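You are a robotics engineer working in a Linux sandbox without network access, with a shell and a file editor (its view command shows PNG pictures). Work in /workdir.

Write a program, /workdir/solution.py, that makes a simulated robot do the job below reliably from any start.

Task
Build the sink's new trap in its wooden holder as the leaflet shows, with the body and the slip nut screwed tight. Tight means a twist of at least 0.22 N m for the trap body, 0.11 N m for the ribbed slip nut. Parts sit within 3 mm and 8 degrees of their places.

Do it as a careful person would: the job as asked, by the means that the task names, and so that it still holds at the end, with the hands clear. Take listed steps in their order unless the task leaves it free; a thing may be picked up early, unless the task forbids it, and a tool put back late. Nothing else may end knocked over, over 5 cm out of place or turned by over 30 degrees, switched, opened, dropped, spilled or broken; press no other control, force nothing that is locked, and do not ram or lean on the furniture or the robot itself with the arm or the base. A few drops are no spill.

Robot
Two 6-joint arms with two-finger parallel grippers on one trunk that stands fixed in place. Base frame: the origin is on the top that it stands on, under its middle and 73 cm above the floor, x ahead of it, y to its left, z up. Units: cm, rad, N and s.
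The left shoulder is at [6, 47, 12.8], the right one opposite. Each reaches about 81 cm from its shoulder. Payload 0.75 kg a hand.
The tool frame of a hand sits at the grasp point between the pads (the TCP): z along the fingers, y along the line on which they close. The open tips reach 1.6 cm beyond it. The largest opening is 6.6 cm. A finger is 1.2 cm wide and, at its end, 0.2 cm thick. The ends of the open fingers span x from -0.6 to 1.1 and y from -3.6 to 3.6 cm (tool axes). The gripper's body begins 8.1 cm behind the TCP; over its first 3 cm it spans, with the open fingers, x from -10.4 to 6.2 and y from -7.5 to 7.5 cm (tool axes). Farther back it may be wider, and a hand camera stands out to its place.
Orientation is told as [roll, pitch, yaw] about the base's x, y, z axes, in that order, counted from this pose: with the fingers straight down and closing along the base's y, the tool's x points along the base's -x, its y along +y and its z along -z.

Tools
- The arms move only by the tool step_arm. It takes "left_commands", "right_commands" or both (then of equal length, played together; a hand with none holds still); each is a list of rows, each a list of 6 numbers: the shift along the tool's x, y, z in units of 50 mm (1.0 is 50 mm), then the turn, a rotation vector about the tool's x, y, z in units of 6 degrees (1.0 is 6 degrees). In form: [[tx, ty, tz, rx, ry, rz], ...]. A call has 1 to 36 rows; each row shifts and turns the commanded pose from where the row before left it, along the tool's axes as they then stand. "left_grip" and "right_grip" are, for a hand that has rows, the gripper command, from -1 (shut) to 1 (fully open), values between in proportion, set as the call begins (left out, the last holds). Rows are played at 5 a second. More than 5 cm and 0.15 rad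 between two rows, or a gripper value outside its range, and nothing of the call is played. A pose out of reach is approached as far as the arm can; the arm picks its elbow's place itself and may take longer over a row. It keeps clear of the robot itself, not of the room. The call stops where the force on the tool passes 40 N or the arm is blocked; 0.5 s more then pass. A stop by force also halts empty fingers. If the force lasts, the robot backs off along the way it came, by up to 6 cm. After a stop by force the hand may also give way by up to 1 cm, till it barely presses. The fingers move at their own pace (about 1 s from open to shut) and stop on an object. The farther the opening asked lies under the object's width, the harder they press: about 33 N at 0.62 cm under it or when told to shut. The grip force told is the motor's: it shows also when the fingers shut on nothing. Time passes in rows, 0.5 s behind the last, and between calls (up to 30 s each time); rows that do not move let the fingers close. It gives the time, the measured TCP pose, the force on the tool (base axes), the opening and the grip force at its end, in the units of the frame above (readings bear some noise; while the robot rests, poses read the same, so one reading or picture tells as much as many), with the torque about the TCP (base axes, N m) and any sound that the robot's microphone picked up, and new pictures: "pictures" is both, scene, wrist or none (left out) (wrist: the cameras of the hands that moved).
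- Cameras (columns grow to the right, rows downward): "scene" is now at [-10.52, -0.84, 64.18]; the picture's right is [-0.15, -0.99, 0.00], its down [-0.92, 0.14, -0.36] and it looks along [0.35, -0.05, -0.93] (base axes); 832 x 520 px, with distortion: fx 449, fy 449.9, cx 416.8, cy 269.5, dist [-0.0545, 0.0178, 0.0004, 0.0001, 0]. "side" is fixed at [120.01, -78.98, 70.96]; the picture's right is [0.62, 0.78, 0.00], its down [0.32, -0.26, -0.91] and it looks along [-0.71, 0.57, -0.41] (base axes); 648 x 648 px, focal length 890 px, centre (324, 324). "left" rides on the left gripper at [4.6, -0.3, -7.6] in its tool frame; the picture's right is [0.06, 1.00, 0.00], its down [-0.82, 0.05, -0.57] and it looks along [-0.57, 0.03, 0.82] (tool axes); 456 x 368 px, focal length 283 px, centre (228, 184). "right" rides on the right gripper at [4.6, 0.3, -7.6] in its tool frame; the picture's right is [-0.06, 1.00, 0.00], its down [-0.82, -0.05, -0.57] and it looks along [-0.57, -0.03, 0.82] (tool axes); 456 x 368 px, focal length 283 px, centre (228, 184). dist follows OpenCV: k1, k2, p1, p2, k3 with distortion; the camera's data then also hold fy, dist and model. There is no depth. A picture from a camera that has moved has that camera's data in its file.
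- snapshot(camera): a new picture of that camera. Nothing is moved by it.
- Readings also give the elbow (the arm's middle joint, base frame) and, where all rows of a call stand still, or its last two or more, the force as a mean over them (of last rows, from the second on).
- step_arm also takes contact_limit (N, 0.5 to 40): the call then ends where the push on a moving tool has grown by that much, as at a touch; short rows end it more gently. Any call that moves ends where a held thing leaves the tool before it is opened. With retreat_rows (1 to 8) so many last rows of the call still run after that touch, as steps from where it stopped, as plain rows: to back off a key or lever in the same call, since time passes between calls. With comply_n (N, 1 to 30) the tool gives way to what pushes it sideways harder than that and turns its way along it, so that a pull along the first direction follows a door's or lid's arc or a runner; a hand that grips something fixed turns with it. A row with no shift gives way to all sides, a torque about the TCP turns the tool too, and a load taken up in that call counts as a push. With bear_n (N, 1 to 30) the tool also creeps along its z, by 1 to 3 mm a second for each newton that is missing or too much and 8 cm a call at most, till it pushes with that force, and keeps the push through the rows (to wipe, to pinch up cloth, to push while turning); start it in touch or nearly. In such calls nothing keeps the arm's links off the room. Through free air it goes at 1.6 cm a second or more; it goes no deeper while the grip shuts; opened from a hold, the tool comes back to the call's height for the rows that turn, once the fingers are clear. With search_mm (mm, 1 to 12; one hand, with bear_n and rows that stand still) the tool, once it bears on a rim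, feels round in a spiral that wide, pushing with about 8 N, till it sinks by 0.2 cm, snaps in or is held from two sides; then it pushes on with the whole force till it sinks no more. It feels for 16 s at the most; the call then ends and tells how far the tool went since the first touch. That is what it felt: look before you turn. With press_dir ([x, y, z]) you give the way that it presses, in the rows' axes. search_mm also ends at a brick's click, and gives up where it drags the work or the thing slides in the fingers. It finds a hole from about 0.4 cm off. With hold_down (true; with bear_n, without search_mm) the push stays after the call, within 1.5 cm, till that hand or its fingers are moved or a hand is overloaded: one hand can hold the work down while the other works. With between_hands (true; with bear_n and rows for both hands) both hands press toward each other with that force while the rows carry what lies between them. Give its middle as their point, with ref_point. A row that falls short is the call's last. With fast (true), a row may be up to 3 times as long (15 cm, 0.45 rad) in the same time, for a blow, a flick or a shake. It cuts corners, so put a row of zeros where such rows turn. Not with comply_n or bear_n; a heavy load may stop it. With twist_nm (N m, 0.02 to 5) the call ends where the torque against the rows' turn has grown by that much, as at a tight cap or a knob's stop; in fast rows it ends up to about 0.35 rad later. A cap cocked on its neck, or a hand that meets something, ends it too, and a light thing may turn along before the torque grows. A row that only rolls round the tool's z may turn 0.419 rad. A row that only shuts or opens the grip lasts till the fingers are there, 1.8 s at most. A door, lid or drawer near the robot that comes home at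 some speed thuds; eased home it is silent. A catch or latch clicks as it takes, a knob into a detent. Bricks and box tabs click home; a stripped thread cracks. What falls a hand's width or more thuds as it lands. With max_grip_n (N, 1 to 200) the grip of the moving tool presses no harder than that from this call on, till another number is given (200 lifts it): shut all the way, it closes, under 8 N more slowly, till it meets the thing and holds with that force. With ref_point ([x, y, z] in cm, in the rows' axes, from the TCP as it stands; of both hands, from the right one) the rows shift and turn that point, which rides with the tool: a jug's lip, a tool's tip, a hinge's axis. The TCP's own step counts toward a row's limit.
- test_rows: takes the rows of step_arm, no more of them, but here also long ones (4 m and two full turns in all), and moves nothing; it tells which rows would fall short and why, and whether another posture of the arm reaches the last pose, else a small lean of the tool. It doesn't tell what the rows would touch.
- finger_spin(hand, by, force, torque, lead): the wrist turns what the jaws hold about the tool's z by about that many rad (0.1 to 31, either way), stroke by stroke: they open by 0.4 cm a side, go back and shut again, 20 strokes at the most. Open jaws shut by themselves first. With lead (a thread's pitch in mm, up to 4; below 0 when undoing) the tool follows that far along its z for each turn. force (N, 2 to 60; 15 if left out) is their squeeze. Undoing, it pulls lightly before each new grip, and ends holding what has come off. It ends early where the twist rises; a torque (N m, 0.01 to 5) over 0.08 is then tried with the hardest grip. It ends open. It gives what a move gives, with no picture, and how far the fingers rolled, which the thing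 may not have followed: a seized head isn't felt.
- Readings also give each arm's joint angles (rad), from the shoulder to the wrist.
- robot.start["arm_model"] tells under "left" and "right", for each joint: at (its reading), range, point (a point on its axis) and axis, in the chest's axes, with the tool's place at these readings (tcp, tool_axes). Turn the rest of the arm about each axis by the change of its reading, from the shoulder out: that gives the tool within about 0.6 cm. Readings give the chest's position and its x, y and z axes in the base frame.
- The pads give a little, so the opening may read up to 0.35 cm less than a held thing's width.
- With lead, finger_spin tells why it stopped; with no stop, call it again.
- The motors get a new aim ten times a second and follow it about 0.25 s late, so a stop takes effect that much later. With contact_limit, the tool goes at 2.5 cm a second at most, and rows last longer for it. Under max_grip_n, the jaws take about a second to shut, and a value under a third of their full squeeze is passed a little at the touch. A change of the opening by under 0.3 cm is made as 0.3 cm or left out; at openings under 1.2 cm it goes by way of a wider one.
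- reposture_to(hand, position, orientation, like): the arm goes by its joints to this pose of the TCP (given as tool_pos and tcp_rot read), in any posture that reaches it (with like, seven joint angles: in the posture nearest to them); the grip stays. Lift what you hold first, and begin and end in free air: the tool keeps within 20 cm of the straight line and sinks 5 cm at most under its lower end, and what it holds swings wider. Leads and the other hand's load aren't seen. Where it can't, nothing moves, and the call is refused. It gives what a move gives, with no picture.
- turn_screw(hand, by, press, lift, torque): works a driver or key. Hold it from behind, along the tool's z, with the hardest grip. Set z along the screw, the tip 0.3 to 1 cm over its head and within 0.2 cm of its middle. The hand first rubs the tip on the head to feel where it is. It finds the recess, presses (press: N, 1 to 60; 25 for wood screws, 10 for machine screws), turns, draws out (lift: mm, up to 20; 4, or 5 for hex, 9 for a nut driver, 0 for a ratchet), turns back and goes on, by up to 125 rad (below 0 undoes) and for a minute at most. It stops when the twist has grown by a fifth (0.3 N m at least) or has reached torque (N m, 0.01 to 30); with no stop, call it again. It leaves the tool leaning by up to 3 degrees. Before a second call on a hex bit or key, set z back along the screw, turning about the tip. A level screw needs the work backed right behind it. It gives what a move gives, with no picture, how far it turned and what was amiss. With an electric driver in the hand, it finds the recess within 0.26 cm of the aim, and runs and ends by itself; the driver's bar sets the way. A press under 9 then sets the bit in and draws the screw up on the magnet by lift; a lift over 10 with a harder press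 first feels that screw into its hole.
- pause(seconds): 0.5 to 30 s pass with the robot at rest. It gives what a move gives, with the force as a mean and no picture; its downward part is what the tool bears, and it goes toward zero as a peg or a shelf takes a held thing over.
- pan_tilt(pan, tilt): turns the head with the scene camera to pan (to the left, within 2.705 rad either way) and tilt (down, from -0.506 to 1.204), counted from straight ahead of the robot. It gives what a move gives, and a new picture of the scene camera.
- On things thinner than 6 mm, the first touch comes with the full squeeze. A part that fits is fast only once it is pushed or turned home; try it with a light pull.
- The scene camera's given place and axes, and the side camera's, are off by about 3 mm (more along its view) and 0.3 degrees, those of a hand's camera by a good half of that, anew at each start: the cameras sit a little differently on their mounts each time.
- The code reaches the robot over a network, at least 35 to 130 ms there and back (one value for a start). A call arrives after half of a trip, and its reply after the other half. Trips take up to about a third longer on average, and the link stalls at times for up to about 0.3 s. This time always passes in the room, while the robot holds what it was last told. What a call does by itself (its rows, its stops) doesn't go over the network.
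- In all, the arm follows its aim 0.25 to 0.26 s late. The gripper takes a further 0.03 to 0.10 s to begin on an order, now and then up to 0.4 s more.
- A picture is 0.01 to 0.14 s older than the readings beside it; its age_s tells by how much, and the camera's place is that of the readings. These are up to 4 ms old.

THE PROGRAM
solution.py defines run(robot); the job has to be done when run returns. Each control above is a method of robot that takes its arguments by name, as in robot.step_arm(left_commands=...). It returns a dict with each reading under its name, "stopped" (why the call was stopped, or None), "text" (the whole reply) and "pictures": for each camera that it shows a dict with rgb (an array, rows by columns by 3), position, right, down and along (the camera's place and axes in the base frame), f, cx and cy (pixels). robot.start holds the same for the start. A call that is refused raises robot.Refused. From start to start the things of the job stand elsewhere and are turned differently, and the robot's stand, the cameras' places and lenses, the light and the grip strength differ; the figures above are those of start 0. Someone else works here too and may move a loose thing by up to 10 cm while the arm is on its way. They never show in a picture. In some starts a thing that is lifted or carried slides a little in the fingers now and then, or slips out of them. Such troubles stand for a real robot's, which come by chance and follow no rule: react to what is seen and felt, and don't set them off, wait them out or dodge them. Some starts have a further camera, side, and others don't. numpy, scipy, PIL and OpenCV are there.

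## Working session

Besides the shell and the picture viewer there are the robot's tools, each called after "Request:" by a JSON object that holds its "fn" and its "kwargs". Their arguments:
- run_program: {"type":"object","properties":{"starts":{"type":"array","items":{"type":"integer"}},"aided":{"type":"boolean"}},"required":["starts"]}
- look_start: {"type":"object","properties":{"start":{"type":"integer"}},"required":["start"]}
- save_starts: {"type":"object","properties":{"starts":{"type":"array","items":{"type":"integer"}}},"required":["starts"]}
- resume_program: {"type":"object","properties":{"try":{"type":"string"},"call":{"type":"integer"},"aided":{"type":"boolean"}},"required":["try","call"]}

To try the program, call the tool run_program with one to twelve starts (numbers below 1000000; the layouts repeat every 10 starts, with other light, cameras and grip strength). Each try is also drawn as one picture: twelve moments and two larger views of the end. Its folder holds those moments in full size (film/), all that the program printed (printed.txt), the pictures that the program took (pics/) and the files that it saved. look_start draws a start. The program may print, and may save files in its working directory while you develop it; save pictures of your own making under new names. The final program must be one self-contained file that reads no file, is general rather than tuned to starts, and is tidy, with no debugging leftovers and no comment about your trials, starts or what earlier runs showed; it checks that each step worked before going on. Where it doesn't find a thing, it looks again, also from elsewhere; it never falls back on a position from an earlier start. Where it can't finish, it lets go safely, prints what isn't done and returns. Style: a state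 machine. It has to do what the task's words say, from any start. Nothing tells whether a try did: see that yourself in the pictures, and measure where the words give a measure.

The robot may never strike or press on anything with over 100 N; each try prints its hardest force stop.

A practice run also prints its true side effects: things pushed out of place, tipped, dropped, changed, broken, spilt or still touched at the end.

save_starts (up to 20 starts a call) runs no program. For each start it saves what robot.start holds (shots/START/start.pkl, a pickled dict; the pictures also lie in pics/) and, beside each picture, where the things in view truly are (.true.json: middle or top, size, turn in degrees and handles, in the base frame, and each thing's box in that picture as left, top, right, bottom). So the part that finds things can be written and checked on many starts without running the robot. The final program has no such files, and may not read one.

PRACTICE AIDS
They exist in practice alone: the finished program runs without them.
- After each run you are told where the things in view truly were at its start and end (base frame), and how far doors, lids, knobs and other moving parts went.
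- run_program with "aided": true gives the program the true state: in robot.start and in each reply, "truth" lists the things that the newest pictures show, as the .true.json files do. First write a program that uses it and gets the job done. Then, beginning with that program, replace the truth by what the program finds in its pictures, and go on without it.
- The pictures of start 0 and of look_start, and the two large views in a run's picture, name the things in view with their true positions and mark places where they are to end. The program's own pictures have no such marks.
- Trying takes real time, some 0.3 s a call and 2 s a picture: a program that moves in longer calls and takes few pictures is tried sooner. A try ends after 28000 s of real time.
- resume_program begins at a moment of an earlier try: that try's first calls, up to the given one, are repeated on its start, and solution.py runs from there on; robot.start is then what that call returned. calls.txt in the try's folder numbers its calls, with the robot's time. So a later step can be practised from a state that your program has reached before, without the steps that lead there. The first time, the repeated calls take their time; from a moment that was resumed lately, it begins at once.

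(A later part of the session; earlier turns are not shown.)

```bash
cd /workdir/dev; ls; wc -l s*.py; cat stop.txt; cat drops.txt; cat resume.txt; cat mk.sh
```

```text
a1.py
a2.py
a3.py
bak1
base0.py
c1.py
c2.py
c3.py
c4.py
c4b.py
c5.py
c6.py
c7.py
c8.py
c9.py
d1.py
d2.py
dev0.py
dev1.py
dim.json
dims.py
dm.py
dm1.py
dm2.py
dm3.py
drops.txt
drops_table.txt
e1.py
e10.py
e11.py
e2.py
e3.py
e4.py
e5.py
e6.py
e7.py
e8.py
e9.py
ed.py
h1.py
j1.py
j2.py
l1.py
last.sh
lib.py
mk.sh
mont.py
patch_seal.py
queue.txt
r1.py
r2.py
r3.py
r4.py
r5.py
r6.py
r7.py
resume.txt
rp.py
rp1.py
rp2.py
s10_geom.py
s20_parts.py
s30_view.py
s35_fit.py
s40_hand.py
s50_scene.py
s60_bench.py
s70_plan.py
s80_job.py
shapes0.py
show.sh
stop.txt
sv.py
t1.py
t2.py
t3.py
t4.py
tr.py
u1.py
u2.py
u3.py
u4.py
x0.py
x1.py
   242 s10_geom.py
   156 s20_parts.py
   123 s30_view.py
    96 s35_fit.py
   346 s40_hand.py
   126 s50_scene.py
   213 s60_bench.py
   220 s70_plan.py
   466 s80_job.py
    42 shapes0.py
    19 sv.py
  2049 total
pipe_choose setback 2
054_start133 89
#!/bin/bash
# mk.sh extra files...
cd /workdir/dev
cat s[0-9][0-9]_*.py "$@" > ../solution.py
python3 -m py_compile ../solution.py
```

```bash
cd /workdir/dev; cat s80_job.py
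```

```text
# ---------------------------------------------------------------- the job


class Setback(Exception):
    """A step did not go as meant."""


class Job:
    """The state machine: each state is a method that returns the next state."""

    MOST_DETOURS = 14

    def __init__(self, robot):
        self.robot = robot
        self.hands = [Hand(robot, side) for side in ("left", "right")]
        self.bench = Bench([hand.arm for hand in self.hands])
        self.planner = Planner(self.bench)
        self.todo = list(PARTS)
        self.detours = collections.Counter()
        self.hand, self.grip, self.guesses = self.hands[0], None, []
        self.turned, self.idle_twists = 0.0, []

    def run(self):
        state = self.survey
        while state:
            state = self.attempt(state)

    def attempt(self, state):
        self.detours[self.name] += {self.recover: 1, self.set_down: 1, self.find: 3}.get(state, 0)
        if self.detours[self.name] > self.MOST_DETOURS:
            state = self.finish
        try:
            return state()
        except (Setback, self.robot.Refused) as reason:
            print("setback while at %s (%s): %s" % (state.__name__, self.name, reason))
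            return None if state == self.finish else self.recover

    @property
    def name(self):
        return self.todo[0] if self.todo else "end"

    @property
    def part(self):
        return PARTS[self.name]

    # ---- helpers

    def travel(self, hand, goal):
        way = self.planner.route(hand, goal)
        if way is None:
            raise Setback("no clear way")
        stopped = hand.move(*way)
        if stopped:
            self.planner.shunned.append(goal)
            raise Setback(stopped)

    def park(self, hand):
        side = np.sign(hand.arm.shoulder[1])
        spots = [hand.arm.upright(np.array([x, side * y, 26.0]), 0.0) for x, y in ((24, 36), (20, 30), (14, 26))]
        spot = max(spots, key=lambda spot: min(3.0, self.planner.room(hand, [spot])))
        if norm(hand.miss(spot)) > 3.0:
            self.travel(hand, spot)

    def take_turn(self, hand):
        """Makes this the working hand; the first time, it learns from the holder where it truly is."""
        for other in self.hands:
            if other is not hand:
                self.park(other)
        self.hand = hand
        if hand.calibrated:
            return
        holder, mounted, sightings = self.bench.things["holder"], False, 0
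        for back, over, roll in ((7, 17, 0.0), (5, 12, 1.0), (5, 14, -1.0), (9, 15, 0.5), (9, 20, -0.5)):
            mounted = mounted or hand.find_mount()
            sightings += bool(self.look_at(holder, back, over, roll)) and sighted(holder)
            if sightings == 3:
                hand.calibrated = True
                return
        raise Setback("the hand's camera does not find the holder")

    def look_at(self, body, back, over, roll=0.0):
        """Returns the view, or None if there is no place from which to see the body."""
        spot = self.planner.viewpoint(self.hand, body, back, over, roll)
        if spot is None:
            return None
        self.travel(self.hand, spot)
        return self.bench.look(self.hand)

    def head_picture(self, pan):
        return View(self.robot.pan_tilt(pan=pan, tilt=1.2)["pictures"]["scene"])

    def head_view(self, pan):
        """A picture from the head, brought into line with what is known."""
        view = self.head_picture(pan)
        view.doubt = spread(0.3, 0.3, 0.005, 0.005)
        known = [Body(body.name, body.pieces, body.frame, body.doubt) for body in self.bench.things.values()]
        fit = Fit(view, known, self.bench.fixed)
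        if fit.solve() < 0.35:
            fit.undo()
        view.doubt = spread()
        return view

    def lose(self, body, reason):
        """Ends the step: the part is to be sought anew, first about this body."""
        if body.name in self.bench.stack:
            self.bench.stack.remove(body.name)
        self.bench.things[body.name], self.guesses = body, [body]
        raise Setback(reason)

    def confirm(self, body):
        self.bench.look(self.hand)
        if not sighted(body):
            self.lose(body, "it is not where it was seen")

    def grasp(self, force):
        hand = self.hand
        hand.shut(force)
        hand.held = self.bench.things.pop(self.name)
        hand.held.frame = inverse(hand.pose) @ hand.held.frame
        hand.held.doubt = spread(0.12, 0.08, 0.02)
        if self.name != "seal":
            hand.held.frame[1, 3] = 0.0
        self.feel_hold()

    def feel_hold(self):
        hand = self.hand
        if hand.opening < self.part.width:
            spot, hand.held = hand.load[:3, 3], None
            over_stack = norm((spot - self.bench.axis(0))[:2]) < 3.0
            spot = self.bench.axis(min(spot[2], self.part.mouth)) if over_stack else spot * (1, 1, 0)
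            self.lose(Body(self.name, SHAPES[self.name], pose(spot)), "the fingers are empty")

    def see_hold(self):
        self.feel_hold()
        self.bench.look(self.hand)
        if not sighted(self.hand.held):
            raise Setback("the held part is not seen as expected")

    def release(self):
        hand, body = self.hand, self.hand.held
        body.frame, hand.held = hand.load, None
        body.doubt = spread(0.2, yaw=0.08 * (body.name == "body"))
        self.bench.things[body.name] = body
        hand.open(2.6 if body.name == "seal" else FULL_OPENING)
        return body

    def feel_for_pocket(self):
        """Turns the cup to and fro on the pocket's mouth till it sinks in, and so learns how it is turned in the fingers."""
        hand = self.hand
        start = hand.load
        for angle in [0.05] * 4 + [-0.05] * 12 + [0.05] * 15:
            step = np.r_[0.5 * (self.bench.axis(0) - hand.load[:3, 3])[:2], 0.0, UP * angle]
            hand.shift(lever(hand.pose[:3, 3] - hand.load[:3, 3]) @ step)
            for _ in range(4):
                if hand.load[2, 3] < start[2, 3] - 0.25:
                    hand.held.frame = hand.held.frame @ pose(axes=about_z(heading(start) - heading(hand.load) - 0.3 * angle))
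                    return
                if hand.extra_push() < 4.0:
                    hand.shift([0, 0, -0.15, 0, 0, 0])
        raise Setback("the cup does not find the pocket")

    def rise_clear(self):
        """Goes straight up till the hand and its load are free of what stands round them."""
        hand = self.hand
        for height in np.arange(0.0, 16.0, 1.5):
            higher = raised(hand.pose, height + 1.5)
            lowest = (carry(hand.load, hand.held.corners) if hand.held else carry(hand.pose, [(0, 0, 1.6)]))[:, 2].min()
            if hand.arm.spare_reach(higher) < 1.5 or (
                    lowest + height > 3.0 and self.planner.room(hand, [raised(hand.pose, height)]) > 2.0):
                break
        hand.rise(max(height, 1.5))

    # ---- states

    def survey(self):
        bench = self.bench
        bench.find_fixtures(bench.scan(self.head_picture(0.0)))
        for hand in self.hands:
            self.park(hand)
        for pan in (0.0, 0.7, -0.7):
            scan = bench.scan(self.head_picture(pan))
            bench.find_fixtures(scan)
            if "holder" in bench.things:
                bench.find_parts(scan)
                return self.choose
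        raise Setback("the holder is not found")

    def choose(self):
        """Takes on the next part, with the hand that is best placed for it."""
        if not self.todo:
            return self.finish
        if self.guesses or self.name not in self.bench.things:
            return self.examine if self.guesses else self.find
        body, scores = self.bench.things[self.name], {}
        for hand in self.hands:
            options = [option[0] for option in self.planner.grip_options(hand, body) if option[1] > 0.25]
            if options:
                scores[hand] = max(options) + 0.5 * hand.calibrated + 0.2 * (hand is self.hand)
        for hand in sorted(scores, key=scores.get, reverse=True):
            self.take_turn(hand)
            self.grip = self.planner.grip_for(hand, body)
            if self.grip:
                return self.pick
        return self.lose(body, "no hand can get at it")

    def find(self):
        """Looks round with the head for what may be the part; failing these, the whole table is to be examined."""
        bench, sightings = self.bench, []
        for hand in self.hands:
            self.park(hand)
        for pan in (0.0, 0.8, -0.8):
            sightings += bench.find_stray(bench.scan(self.head_view(pan)), self.name)
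            if sightings and sightings[0][0] > 0.45:
                break
        for likeness, body in sorted(sightings, key=lambda sighting: -sighting[0]):
            if likeness > 0.12 and len(self.guesses) < 3 and all(apart(body, guess) > 5.0 for guess in self.guesses):
                self.guesses.append(body)
        spots = sorted(lattice((-9, 42), (-42, 42), 16.8).reshape(-1, 3), key=lambda spot: norm(spot - bench.axis(0)))
        self.guesses += [Body(self.name, SHAPES[self.name], pose(spot)) for spot in spots
                         if distance(bench.table, spot[:2]) < 0 and bench.clearance(spot[None] + UP * 3.0) > 0]
        return self.choose

    def examine(self):
        """Looks from near by, round the next place where the part may be, for however it may lie."""
        bench, guess = self.bench, self.guesses.pop(0)
        hand = min(self.hands, key=lambda each: norm(guess.frame[:3, 3] - each.arm.shoulder) - 12 * (each is self.hand))
        bench.things[self.name] = Body(self.name, [Flat(blocks=[guess.corners])], guess.frame)
        try:
            self.take_turn(hand)
            hand.open()
            view = self.look_at(guess, 7.0, 16.0)
        finally:
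            del bench.things[self.name]
        for likeness, body in bench.find_stray(bench.scan(view), self.name)[:1] if view else ():
            if likeness > 0.2 and self.seen_again(body):
                self.guesses = []
                off = body.frame[:3, 3] - bench.axis(self.part.lands)
                if self.name == "seal" and norm(off[:2]) < 0.6 and lean(body.frame) > 0.1:
                    return self.free_seal
                if norm(off[:2]) < 0.35 and -1.7 < off[2] < 0.3 and tilt_of(body.frame) < 0.12:
                    bench.stack.append(self.name)
                    return self.regrip if self.part.twist else self.check
        return self.choose

    def seen_again(self, body):
        """Takes a sighting for true if it holds from another side."""
        self.bench.things[self.name] = body
        body.doubt = 2 * body.doubt + spread(0.2)
        self.look_at(body, 7.0, 11.0, 1.0 if self.hand.arm.roll(self.hand.pose) < 0.4 else -0.5)
        if not sighted(body):
            del self.bench.things[self.name]
        return sighted(body)

    def pick(self):
        hand, grip, body = self.hand, self.grip, self.grip.body
        askew = tilt_of(body.frame) > 0.3
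        hand.open(grip.opening)
        if self.name == "cup" and not askew:
            for roll in (0.0, 1.0, -1.0):
                view = self.look_at(body, 7.0, 9.0, roll)
                if not view or not sighted(body) or self.bench.read_yaw(view, "cup", math.pi / 3):
                    break
        self.travel(hand, grip.pose(self.planner.HOVER))
        for above in (3.0, 0.0):
            self.confirm(body)
            if not hand.lower_to(grip.pose(above), within=0.1) and norm(hand.miss(grip.pose(above))) > 0.45:
                raise Setback("the fingers met something")
        if hand.extra_push() > 2.5:
            hand.shift([0, 0, 0.08, 0, 0, 0])
        self.confirm(body)
        self.grasp(self.part.force)
        if self.name == "seal" and hand.opening > 0.5:
            self.lose(self.release(), "the fingers hold more than the seal")
        hand.rise(self.planner.HOVER)
        self.see_hold()
        return self.set_down if askew and self.name != "seal" else self.place

    def set_down(self):
        """Puts the held part on a free spot of the table, upright if the hand can turn it so far, to take it anew."""
        hand = self.hand
        seat = self.planner.free_spot(hand)
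        if seat is None:
            raise Setback("no free spot on the table")
        self.travel(hand, raised(seat, 4.0) @ inverse(hand.held.frame))
        self.feel_hold()
        self.bench.look(hand)
        hand.lower_to(raised(seat, 0.8) @ inverse(hand.held.frame), within=0.3)
        hand.land(seat @ inverse(hand.held.frame))
        self.guesses = [self.release()]
        self.rise_clear()
        return self.choose

    def place(self):
        hand, part, bench = self.hand, self.part, self.bench
        guide, mouth = bench.things[part.on], part.mouth - part.lands

        def seat(above=0.0):
            return guide.frame @ pose(UP * (part.lands - guide.frame[2, 3] + above))

        turned = self.planner.best_of(hand, self.planner.putting_options(hand, seat(), mouth + 3.0))
        if turned is None:
            return self.set_down

        def tool(above=0.0):
            aside = UP[[0, 2, 1]] * np.sign(hand.held.frame[1, 3]) * 0.12 * (self.name == "seal")
            return seat(above) @ turned @ inverse(hand.held.frame) @ pose(aside)

        self.travel(hand, tool(mouth + 3.0))
        self.see_hold()
        hand.lower_to(tool(mouth + 0.7))
        self.see_hold()
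        allowed = 0.28 if part.twist and mouth < 1 else 0.4
        for aside in np.vstack([np.zeros((2, 3)), circle(6)[[0, 3, 1, 4, 2, 5]] * 0.12]):
            if hand.land(pose(aside) @ tool(), ledges=(mouth,)) > allowed:
                self.see_hold()
            above = -hand.miss(tool())[2]
            if above <= allowed:
                break
            if self.name == "cup" and above > mouth - 0.5:
                self.feel_for_pocket()
            else:
                hand.shift([0, 0, 0.7, 0, 0, 0])
        else:
            raise Setback("it sticks %.1f mm above its seat" % (-10 * hand.miss(tool())[2]))
        self.feel_hold()
        bench.stack.append(self.name)
        self.turned, self.idle_twists = 0.0, []
        if not part.twist:
            return self.check
        return self.screw if lean(hand.pose) < 0.08 else self.regrip

    def free_seal(self):
        """The seal hangs slanted on the cup's rim: the shut fingertips press its high side down past the rim."""
        hand, bench = self.hand, self.bench
        high = -unit(bench.things["seal"].frame[:3, 2] * (1, 1, 0))
        bench.stack.append("seal")
        hand.shut(self.part.force)
        tool = self.planner.fingertips_at(hand, bench.axis(6.2) + high * 2.72, high)
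        if tool is None:
            raise Setback("the fingertips can't get at it")
        self.travel(hand, raised(tool, 5.0))
        for above in (1.6, 0.0):
            bench.look(hand)
            hand.lower_to(raised(tool, above))
        return self.check

    def screw(self):
        """One stroke of the wrist, down the thread."""
        hand, part = self.hand, self.part
        last = self.planner.stroke(hand, hand.pose[:3, 3])[1]
        while hand.arm.roll(hand.pose) - last > 0.1:
            angle = min(1.2, hand.arm.roll(hand.pose) - last)
            foot = hand.load[:3, 3]
            stopped = hand.roll_by(angle, 0.5 * (self.bench.axis(0) - foot)[:2], THREAD_LEAD * angle / (2 * math.pi),
                                   0.07 if foot[2] < part.home + 0.3 else 0.14, twist_nm=0.2)
            self.turned += angle
            if not stopped and hand.twist < self.idle_twist() + 0.15:
                self.idle_twists.append(hand.twist)
            elif self.tighten():
                return self.check
        if self.turned > 45:
            raise Setback("the thread does not take")
        return self.regrip

    def idle_twist(self):
        return float(np.median(self.idle_twists)) if self.idle_twists else 0.2

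    def tighten(self):
        """Turns on in small steps till the twist, less the wrist's own friction, is well over what tight means."""
        most = 0.0
        for _ in range(16):
            self.hand.roll_by(0.025)
            most = max(most, self.hand.twist - self.idle_twist())
            if most > 0.33:
                break
        print("%s: twist %.2f N m" % (self.name, most))
        return most > self.part.twist + 0.04

    def regrip(self):
        """Takes the part on the thread anew, with an upright hand and the wrist wound back."""
        hand, part = self.hand, self.part
        body = self.release() if hand.held else self.bench.things[self.name]
        self.bench.loosen(self.name, body.frame[2, 3])
        spot = carry(body.frame, UP * part.grip)
        if lean(hand.pose) < 0.08 and norm(hand.pose[:3, 3] - spot) < 1.5:
            hand.rise(1.5)
            first = self.planner.stroke(hand, spot)[0]
            hand.spin(hand.arm.roll(hand.pose) - first)
        else:
            self.rise_clear()
            hand = min(self.hands, key=lambda each: norm(spot - each.arm.shoulder))
            self.take_turn(hand)
            first = self.planner.stroke(hand, spot)[0]
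            hand.open()
            self.travel(hand, hand.arm.upright(spot + UP * self.planner.HOVER, first))
            self.bench.look(hand)
            hand.lower_to(hand.arm.upright(carry(body.frame, UP * (part.grip + 2.0)), first), within=0.15)
        self.bench.look(hand)
        if not hand.lower_to(hand.arm.upright(carry(body.frame, UP * part.grip), first), within=0.1):
            raise Setback("the fingers met something")
        self.grasp(200 if self.name == "body" else 16)
        return self.screw

    def seated(self, name, view):
        body, part = self.bench.things[name], PARTS[name]
        if name == "seal" and self.bench.darkness(view, body.frame) < 0.8:
            return False
        off = body.frame[:3, 3] - self.bench.axis(part.home)
        slack = 0.6 if name == "seal" else 0.25
        return sighted(body) and norm(off[:2]) < 0.35 and abs(off[2]) < slack and lean(body.frame) < 0.12 + slack / 4

    def check(self):
        """Lets go, and sees whether the part sits where it should."""
        hand, bench = self.hand, self.bench
        body = self.release() if hand.held else bench.things[self.name]
        bench.loosen(self.name, self.part.home)
        for name in bench.stack[:-1]:
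            bench.loosen(name)
        self.rise_clear()
        if self.name == "seal":
            hand.rise(2.0)
            hand.open()
        view = bench.look(hand)
        for roll in (0.0, 1.0, -1.0):
            if self.seated(self.name, view):
                self.todo.pop(0)
                return self.choose
            bench.loosen(self.name, self.part.home)
            view = self.look_at(body, 8.0, self.part.height + 7.0, roll) or bench.look(hand)
        return self.lose(body, "it does not sit in its place")

    def recover(self):
        hand, bench = self.hand, self.bench
        if "holder" not in bench.things or not any(each.calibrated for each in self.hands):
            return self.survey
        if hand.held and self.name in bench.stack:
            self.release()
        if hand.held:
            hand.shut(self.part.force)
            self.feel_hold()
        self.rise_clear()
        for name in bench.stack:
            bench.loosen(name)
        if self.name in bench.stack:
            return self.regrip if self.part.twist else self.check
        if not hand.held:
            return self.choose
        upright = abs(hand.held.frame[0, 2]) < 0.55 and hand.held.frame[2, 2] < 0
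        return self.place if upright and self.detours[self.name] % 3 else self.set_down

    def finish(self):
        for name in self.todo:
            print("not done:", name)
        if self.hand.held and self.name not in self.bench.stack:
            with contextlib.suppress(Setback, self.robot.Refused):
                self.set_down()
        for hand in self.hands:
            self.hand = hand
            hand.open()
            hand.held = None
            self.rise_clear()
            self.park(hand)


def run(robot):
    Job(robot).run()
```

```bash
cd /workdir/dev; cat s60_bench.py s35_fit.py s50_scene.py
```

```text
# ---------------------------------------------------------------- what is known of the table


class Bench:
    """Where the things are, kept up to date from the pictures."""

    def __init__(self, arms):
        self.fixed = [Body("pole", SHAPES["pole"], pose())]
        self.fixed += [Body("arm foot", SHAPES["arm foot"], pose(arm.shoulder * (1, 1, 0))) for arm in arms]
        self.things = {}
        self.stack = []
        self.table_points = [arm.shoulder[:2] + circle(4)[:, :2] for arm in arms]
        self.table = planes_round(np.vstack(self.table_points))

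    def bodies(self, but=()):
        return [body for name, body in self.things.items() if name not in but] + self.fixed

    def axis(self, height):
        return self.things["holder"].frame[:3, 3] + UP * height

    def clearance(self, points, but=()):
        return min(body.clearance(points) for body in self.bodies(but))

    def loosen(self, name, height=None):
        """Allows for a stacked part having been touched: it may lean about the pocket, or about its own foot."""
        body = self.things[name]
        if height is not None:
            body.frame = pose(self.axis(height), about_z(heading(body.frame)))
        swing = lever(UP * (body.frame[2, 3] - 1.0))
        body.doubt = (swing @ spread(tilt=0.02) @ swing.T
                      + spread(0.07, 0.08, 0.03 if name == "seal" else 0.015, 0.15 * (name == "body")))

    def gap_under(self, body, swell=1.0):
        """How far a part's lowest points are over the table, or over the holder or the seal's rest if these are under it."""
        corners = carry(body.frame, body.corners * (swell, swell, 1.0))
        bottom = corners[:, 2].min()
        spots = corners[corners[:, 2] < bottom + 0.5] * (1, 1, 0)
        props = [self.things[name] for name in ("holder", "rest") if name in self.things]
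        return bottom - max((height for height in (0.56, REST_HEIGHT, 2.02) for prop in props
                             if prop.clearance(spots + UP * (height - 0.1)) < 0), default=0.0)

    # ---- finding things

    def scan(self, view):
        return Scan(view, self.table, self.bodies())

    def find_fixtures(self, scan):
        self.table_points += scan.table_points()
        self.table = planes_round(np.vstack(self.table_points))
        leaflet = scan.leaflet(self.table)
        if leaflet.support > max([0.2] + [body.support for body in self.fixed]):
            self.fixed = [body for body in self.fixed if body.name != "leaflet"] + [leaflet]
        holder = scan.wooden("holder", self.table, 110, 260, 0.0)
        if holder and sighted(holder):
            holder.doubt = spread()
            self.things["holder"] = holder

    def find_rest(self, scan):
        rest = scan.wooden("rest", self.table, 12, 50, math.pi / 2)
        if rest and rest.support > 0.35 and rest.seen > 20 and self.things["holder"].clearance(carry(rest.frame, [UP * 0.3])) > 0:
            rest.doubt = spread(0.35, yaw=0.03)
            self.things["rest"] = rest

    def find_parts(self, scan):
        """Looks for all parts standing on the table, and takes the clearest sightings first."""
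        self.find_rest(scan)
        for least in (0.45, 0.12):
            found = [sighting for name in PARTS if name not in self.things for sighting in self.sightings(scan, name)]
            for likeness, body in sorted(found, key=lambda sighting: -sighting[0]):
                if likeness > least and body.name not in self.things and self.may_be_there(body):
                    body.doubt = spread(0.4, yaw=0.15 * (body.name == "body"))
                    self.things[body.name] = body

    def find_stray(self, scan, name):
        """The sightings of a part that may lie anywhere and anyhow, as (likeness, body), the clearest first."""
        if name == "seal":
            self.find_rest(scan)
        found = [sighting for sighting in self.sightings(scan, name, stray=True) if self.may_be_there(sighting[1])]
        return sorted(found + self.sightings_on_stack(scan, name), key=lambda sighting: -sighting[0])

    def sightings(self, scan, name, stray=False):
        found = []
        for lies in ways_to_rest(name, [0.0, *FALLS[name]] if stray else [0.0]):
            for cover, body in scan.candidates(name, lies, self.table, self.bodies(but=("rest", "holder"))):
                body.doubt = spread(0.3, yaw=0.12 * (len(lies) > 1))
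                if stray:
                    self.prop_up(body, scan.view.eye)
                fit = Fit(scan.view, [body], self.bodies(but=("rest",)))
                fit.solve()
                found.append((cover * body.support * min(1.0, body.seen / 25), body))
        return found

    def prop_up(self, body, eye):
        """Lifts a part along the line of sight onto what it lies on. If it touches something, it may be tilted."""
        sight, lift = eye - body.frame[:3, 3], -self.gap_under(body)
        if self.clearance(carry(body.frame, body.corners)) < 0.4:
            body.doubt = body.doubt + spread(0.0, 0.3, 0.1)
        elif fallen(body):
            body.doubt = body.doubt + spread(0.0, 0.05, 0.03)
        if lift > 0.3:
            body.frame = pose(sight * lift / sight[2]) @ body.frame

    def sightings_on_stack(self, scan, name):
        part, found = PARTS[name], []
        yaws = np.arange(12) * math.pi / 6 if name == "body" else [0.0]
        tilts = [np.zeros(3)] + ([] if name == "body" else list(circle(6) * 0.2))
        for height, yaw, tilt in itertools.product({part.home, part.lands, part.mouth}, yaws, tilts):
            body = Body(name, SHAPES[name], pose(self.axis(height), turn(tilt) @ about_z(yaw)),
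                        spread(0.3, 0.25, 0.07, 0.2 * (name == "body")))
            Fit(scan.view, [body], self.bodies()).solve()
            found.append((0.7 * scan.colour_of(body, self.bodies()) * body.support * min(1.0, body.seen / 60), body))
        return found

    def may_be_there(self, body):
        if self.gap_under(body, 0.7) < -0.9 or "rest" in self.things and self.gap_under(body, 1.2) > 0.6:
            return False
        others = self.bodies(but=("rest", "holder"))
        return (min(other.clearance(carry(body.frame, body.corners)) for other in others) > -0.7
                and body.clearance(np.vstack([carry(other.frame, other.corners) for other in others])) > -0.7
                and distance(self.table, body.frame[:2, 3]) < -1)

    # ---- with a hand's camera

    def look(self, hand):
        """Takes a picture and fits to it the held part, the hand's pose and the things. Returns the view."""
        view = hand.picture()
        if hand.held:
            swing = lever(hand.held.frame[:3, 3] - PAD)
            slide = swing @ np.diag([0.3, 0.0, 0.5, 0.0, 0.1, 0.0]) ** 2 @ swing.T
            self.refit(view, hand.held, [hand.fingers()], spread(0.1, 0.1, 0.02, 0.02), slide + spread(0.03, 0.0, 0.01, 0.03),
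                       4 * slide + spread(0.1, 0.0, 0.03, 0.15))
        bodies, shifts = self.first_fit(hand, view)
        kept = [body for body in bodies if body in shifts or self.sought_nearby(view, body)]
        slopes = hand.set_in_room(view)
        prior, fit = view.doubt, Fit(view, kept, self.bodies(but=[body.name for body in kept]))
        fit.place(np.concatenate([shifts.get(mover, np.zeros(6)) for mover in fit.movers]))
        if fit.refine() > 0.42:
            fit.keep()
            hand.learn(view, slopes, prior)
            for body in filter(sighted, fit.bodies):
                if body.name not in self.stack + ["holder"]:
                    body.doubt = body.doubt + spread(0.008 * norm(body.frame[:3, 3] - view.eye), yaw=0.01)
        else:
            fit.undo()
        return view

    def first_fit(self, hand, view):
        """Moves the view to where the things fit it best, allowing if need be for a hand that has gone astray.

        Returns the things in sight, and the shifts that this takes of the view and of those that are sighted.
        """
        trials = []
        for doubt in (hand.doubt, hand.doubt + hand.ASTRAY):
            hand.doubt = doubt
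            hand.set_in_room(view)
            fit = Fit(view, list(self.things.values()), self.fixed)
            score, found = fit.solve() - 0.05 * len(trials), view.frame
            shifts = {mover: shift for mover, shift in zip(fit.movers, fit.state.reshape(-1, 6))
                      if mover is view or sighted(mover)}
            fit.undo()
            trials.append((score, doubt, found, shifts) if len(shifts) > 1 else (-len(trials), doubt, view.frame, {}))
            if sum(body.seen * (0.15 - (body not in shifts)) for body in fit.bodies) >= 0:
                break
        _, hand.doubt, view.frame, shifts = max(trials, key=lambda trial: trial[0])
        view.doubt = spread()
        return fit.bodies, shifts

    def sought_nearby(self, view, body):
        body.support = 0.0
        if body.seen < 40 or body.name == "holder":
            return False
        wider = spread(0.25, 0.1, 0.03) if body.name in self.stack else spread(0.45, yaw=0.1 * (lean(body.frame) > 0.2))
        return self.refit(view, body, self.bodies(), wider, keep=False)

    @staticmethod
    def refit(view, body, others, *extras, keep=True):
        """Fits one body with more and more doubt, till it is sighted; otherwise it stays as it was."""
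        doubt = body.doubt
        for extra in extras:
            body.doubt = doubt + extra
            fit = Fit(view, [body], others)
            fit.solve()
            if sighted(body):
                if keep:
                    fit.keep()
                return True
            fit.undo()
        body.doubt = doubt
        return False

    def darkness(self, view, frame):
        """How much of the seal's top shows dark if it is at this pose on the cup; 0 if too little of it is in sight."""
        cup = self.things["cup"]
        top, rim = carry(frame, circle(60) * SEAL_WALL + UP * 0.3), carry(cup.frame, circle(60) * 2.25 + UP * 6.0)
        top, rim = (view.sample(view.smooth, view.project(points[view.sees(points, [cup])])).mean(1) for points in (top, rim))
        return float((top < 0.5 * np.percentile(rim, 70)).mean()) if min(len(top), len(rim)) >= 12 else 0.0

    def read_yaw(self, view, name, period):
        """Finds how a part is turned from its one piece that is not round."""
        body = self.things[name]
        others = self.bodies()
        turned = [Body(name, body.pieces[1:], body.frame @ pose(axes=about_z(yaw)), spread(0.03, yaw=0.03))
                  for yaw in np.arange(0, period, period / 24)]
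        others = [other for other in others if other is not body] + [Body(name, body.pieces[:1], body.frame)]
        view.doubt = spread()
        best = max(turned, key=lambda piece: Fit(view, [piece], others).search())
        Fit(view, [best], others).refine()
        if best.support > 0.5 and best.seen >= 12:
            body.frame = pose(body.frame[:3, 3], best.frame[:3, :3])
            return True
        return False


class Fit:
    """Moves a camera and some bodies, each within its doubt, till the bodies' edges lie on the picture's."""

    EDGE_NOISE = 0.8

    def __init__(self, view, bodies, others=()):
        self.view, self.others = view, list(bodies) + list(others)
        self.bodies = []
        for body in bodies:
            body.support, body.seen = 0.0, len(view.outline(body, self.others)[0])
            if body.seen >= 8:
                self.bodies.append(body)
        self.movers = [view] + self.bodies
        self.origins = [mover.frame for mover in self.movers]
        self.root = np.linalg.cholesky(block_diag(*[mover.doubt for mover in self.movers]))
        self.state = np.zeros(len(self.root))
        self.information = np.eye(len(self.root))

    def place(self, state):
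        self.state = state
        for mover, origin, twist in zip(self.movers, self.origins, (self.root @ state).reshape(-1, 6)):
            mover.frame = nudged(origin, twist)

    def edges(self, spacing):
        """Pixels and normals of all edges in sight, how the pixels go with the state, and whose they are."""
        view, found = self.view, []
        for index, body in enumerate(self.bodies, 1):
            points, tangents = view.outline(body, self.others, spacing)
            pixels, normals = view.trace(body.frame, points, tangents)
            world = carry(body.frame, points)
            flow = np.stack([view.project(world + 1e-3 * axis) - pixels for axis in np.eye(3)], -1) * 1e3
            slopes = np.zeros((len(points), 2, len(self.root)))
            slopes[..., :6] = -np.concatenate([flow, np.cross((world - view.eye)[:, None], flow)], -1)
            slopes[..., 6 * index:6 * index + 6] = np.concatenate(
                [flow, np.cross((world - body.frame[:3, 3])[:, None], flow)], -1)
            found.append((pixels, normals, slopes @ self.root, np.full(len(points), index)))
        return [np.concatenate(column) for column in zip(*found)]

    def search(self, ways=3, most=40000):
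        """Tries a grid along the ways in which the edges are most in doubt; returns the best match."""
        if not self.bodies:
            return 0.0
        pixels, normals, slopes, _ = self.edges(7.0)
        if len(pixels) < 4:
            return 0.0
        across = (slopes * normals[..., None]).sum(1)
        _, sizes, ways_of = np.linalg.svd(across / math.sqrt(len(pixels)), full_matrices=False)
        sizes, ways_of = sizes[:ways], ways_of[:ways]
        counts = np.floor(3 * sizes / 1.1)
        counts = np.floor(counts / max(1.0, (np.prod(2 * counts + 1) / most) ** (1 / ways)))
        axes = [np.linspace(-3, 3, int(2 * count + 1)) if count else [0.0] for count in counts]
        grid = np.array(list(itertools.product(*axes)))
        flows = (slopes @ ways_of.T).transpose(2, 0, 1).astype(np.float32)
        scores = np.concatenate([self.view.match(pixels + np.tensordot(part, flows, 1), normals)
                                 for part in np.array_split(grid, 1 + len(grid) * len(pixels) // 500000)])
        self.place(self.state + grid[np.argmax(scores - 0.003 * (grid ** 2).sum(1))] @ ways_of)
        return float(scores.max())

    def refine(self, reaches=(4.0, 3.0, 2.0, 1.5, 1.5)):
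        """Returns the share of the edges that were found."""
        for reach in reaches if self.bodies else ():
            pixels, normals, slopes, owners = self.edges(4.0)
            if len(pixels) < 4:
                break
            offsets, strengths = self.view.find_edges(pixels, normals, reach)
            across = (slopes * normals[..., None]).sum(1)
            step = np.zeros(len(self.state))
            for _ in range(4):
                misses = offsets - across @ step
                weights = strengths / (1 + (misses / (0.3 * reach)) ** 2) ** 2 / self.EDGE_NOISE ** 2
                self.information = across.T @ (across * weights[:, None]) + np.eye(len(step))
                step = np.linalg.solve(self.information, across.T @ (weights * offsets) - self.state)
            self.place(self.state + step)
            found = (strengths > 0) & (np.abs(offsets - across @ step) < 0.7)
            for index, body in enumerate(self.bodies, 1):
                body.seen = int((owners == index).sum())
                body.support = float(found[owners == index].sum()) / max(body.seen, 1)
        return sum(body.support * body.seen for body in self.bodies) / max(1, sum(body.seen for body in self.bodies))

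    def solve(self):
        self.search()
        return self.refine()

    def keep(self):
        """Takes over the new poses with their doubts, but for the bodies that are not sighted."""
        doubt = self.root @ np.linalg.solve(self.information, self.root.T)
        for index, mover in enumerate(self.movers):
            if mover is self.view or sighted(mover):
                mover.doubt = doubt[6 * index:6 * index + 6, 6 * index:6 * index + 6] + spread()
            else:
                mover.frame = self.origins[index]

    def undo(self):
        self.place(np.zeros(len(self.state)))


# ---------------------------------------------------------------- finding things


def lattice(xs, ys, step):
    x, y = np.meshgrid(np.arange(xs[0], xs[1] + 1e-6, step), np.arange(ys[0], ys[1] + 1e-6, step), indexing="ij")
    return np.stack([x, y, np.zeros_like(x)], -1)


def disc(radius):
    return cv2.getStructuringElement(cv2.MORPH_ELLIPSE, (2 * radius + 1, 2 * radius + 1))


class Scan:
    """Looks through one view for things on the table, by their colours and edges."""

    STEP = 0.5
    GRID = lattice((-35, 65), (-75, 75), STEP)

    def __init__(self, view, table, known):
        self.view = view
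        bare = self.GRID[(np.abs(self.GRID - (14, 0, 0)) < (15, 40, 1)).all(-1) | (distance(table, self.GRID[..., :2]) < -4)][::7]
        shades = np.log(view.smooth + 6)
        shades -= np.median(view.sample(shades, view.project(bare[view.sees(bare, known)])), axis=0)
        nearby = (2 * round(view.focal[0] / view.eye[2]) + 1,) * 2
        warm, red, light = shades[..., 0] - shades[..., 2], shades[..., 0] - shades[..., 1], shades.mean(2)
        table = (np.abs(warm) < 0.17) & (light > -0.7)
        reddish = (red > 0.35) & (red > 0.65 * warm)
        masks = {"table": table, "red": reddish, "wood": (warm > 0.55) & (red > 0.2) & ~reddish,
                 "dark": (light < cv2.blur(light, nearby) - 0.15) & (light < -0.15) & ~reddish,
                 "pale": (~table & (warm <= 0.55)) * np.clip(1.4 + light, 0.6, 1.0), "paper": ~table & (light > -0.4)}
        self.masks = {name: mask.astype(np.float32) for name, mask in masks.items()}

    def share(self, colour, points, known=()):
        """How much of this colour shows at the points, where no known body is in the way."""
        shares = self.view.sample(self.masks[colour], self.view.project(points))
        shares[shares > 0] *= self.view.sees(points[shares > 0], known)
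        return shares

    def patches(self, colour, height, closing, opening):
        """The outlines of this colour's patches, as if they lay at that height."""
        mask = (self.share(colour, self.GRID + UP * height) > 0.5).astype(np.uint8)
        mask = cv2.morphologyEx(cv2.morphologyEx(mask, cv2.MORPH_CLOSE, disc(closing)), cv2.MORPH_OPEN, disc(opening))
        lines = cv2.findContours(mask, cv2.RETR_EXTERNAL, cv2.CHAIN_APPROX_SIMPLE)[0]
        return [self.GRID[line[:, 0, 1], line[:, 0, 0], :2].astype(np.float32) for line in lines]

    def table_points(self):
        return [patch for patch in self.patches("table", 0.0, 1, 5) if cv2.contourArea(patch) > 30]

    def leaflet(self, table):
        """Its bottom edge is a long line with table before it and a broad sheet of paper behind."""
        blue = self.share("table", self.GRID)
        sheet = ((self.share("paper", self.GRID) > 0.5) | ~self.view.shows(self.GRID)).astype(np.uint8)
        sheet = cv2.morphologyEx(cv2.morphologyEx(sheet, cv2.MORPH_CLOSE, disc(1)), cv2.MORPH_OPEN, disc(8))
        paper = sheet * self.share("paper", self.GRID) * (distance(table, self.GRID[..., :2]) < -2) - blue
        best = Body("leaflet", SHAPES["leaflet"], pose())
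        for yaw in np.radians(np.arange(0, 360, 3)):
            along, across, _ = np.moveaxis(lattice((-22, 22), (-22, 22), self.STEP) @ about_z(yaw), -1, 0)
            strips = [(np.abs(along - side) < 1.25) & (np.abs(across) < 21) for side in (1.25, -1.25)]
            behind, before = (cv2.filter2D(mask.astype(np.float32), -1, strip / strip.sum())
                              for mask, strip in zip((paper, blue), strips))
            score = behind * before * (self.GRID @ about_z(yaw)[:, 0] > 0)
            if score.max() > best.support:
                best.support, best.frame = score.max(), pose(self.GRID.reshape(-1, 3)[score.argmax()], about_z(yaw))
        return best

    def wooden(self, name, table, least_area, most_area, long_axis):
        """The wooden thing of this size whose edges fit best."""
        found = []
        for patch in self.patches("wood", 0.8, 2, 1):
            if least_area < cv2.contourArea(cv2.convexHull(patch)) < most_area and distance(table, patch).max() < 1:
                middle, size, angle = cv2.minAreaRect(patch)
                yaw = math.radians(angle) + (size[0] < size[1]) * math.pi / 2 - long_axis
                body = Body(name, SHAPES[name], pose(middle + (0,), about_z(yaw)), spread(0.5, yaw=0.06))
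                Fit(self.view, [body]).solve()
                found.append(body)
        return max(found, key=lambda body: body.support * min(body.seen, 40), default=None)

    def spots(self, colour, height, table, known):
        """Places, one for each cell of a grid, where something of this colour shows with some table round it."""
        points = self.GRID + UP * height
        inner = cv2.blur(self.share(colour, points, known) * (distance(table, self.GRID[..., :2]) < 0), (9, 9))
        around = cv2.blur(self.share("table", points), (25, 25))
        return self.GRID[::8, ::8][((inner > 0.06) & (around > 0.2))[::8, ::8]]

    def covers(self, name, lies, spot, known):
        """Each lie of a part, moved to where near the spot it has the right colour, which ends where the part does.

        Returns them as (cover from 0 to 1, body), the best first.
        """
        part, eye, found = PARTS[name], self.view.eye, []
        height = np.mean([carry(lie, UP * part.height / 2)[2] for lie in lies])
        points = lattice((-10, 10), (-10, 10), 0.25) + spot + UP * height
        shares = self.share(part.colour, points, known)
        shadows = eye + (points[9:-9, 9:-9] - eye) * eye[2] / (eye[2] - height)
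        for lie in lies:
            body = Body(name, SHAPES[name], pose(spot) @ lie)
            inside = body.hides(shadows.reshape(-1, 3), eye).reshape(shadows.shape[:2])
            near, band = (cv2.dilate(inside.astype(np.uint8), disc(width)) > 0 for width in (1, 5))
            cover, spill = (cv2.matchTemplate(shares, where.astype(np.float32), cv2.TM_CCORR) / max(1, where.sum())
                            for where in (inside, band & ~near))
            scores = cover * (1 - spill)
            best = np.unravel_index(scores.argmax(), scores.shape)
            body.frame = pose(np.r_[(np.array(best) - 9) * 0.25, 0.0]) @ body.frame
            found.append((float(scores.max()), body))
        return sorted(found, key=lambda trial: -trial[0])

    def candidates(self, name, lies, table, known):
        """The poses of a part that suit the colours best, as (cover, body); lies are its poses about the origin."""
        part, places, found = PARTS[name], [], []
        spots = self.spots(part.colour, carry(lies[0], UP * part.height / 2)[2], table, known)
        if len(lies) > 1:
            spots = sorted(spots, key=lambda spot: -self.covers(name, lies[::8], spot, known)[0][0])[:20]
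        for trials in sorted((self.covers(name, lies, spot, known) for spot in spots), key=lambda trials: -trials[0][0]):
            place = trials[0][1].frame[:3, 3]
            if len(places) < 20 and trials[0][0] > 0.1 and all(norm(place - other) > 1.0 for other in places):
                places.append(place)
                found += trials[:3]
        return found

    def colour_of(self, body, known):
        """The share of a part in sight that has its colour."""
        points = carry(body.frame, body.corners * (0.91, 0.91, 1.0))
        points = points[self.view.sees(points, known)]
        return float(self.share(PARTS[body.name].colour, points).mean()) if len(points) > 5 else 0.0
```

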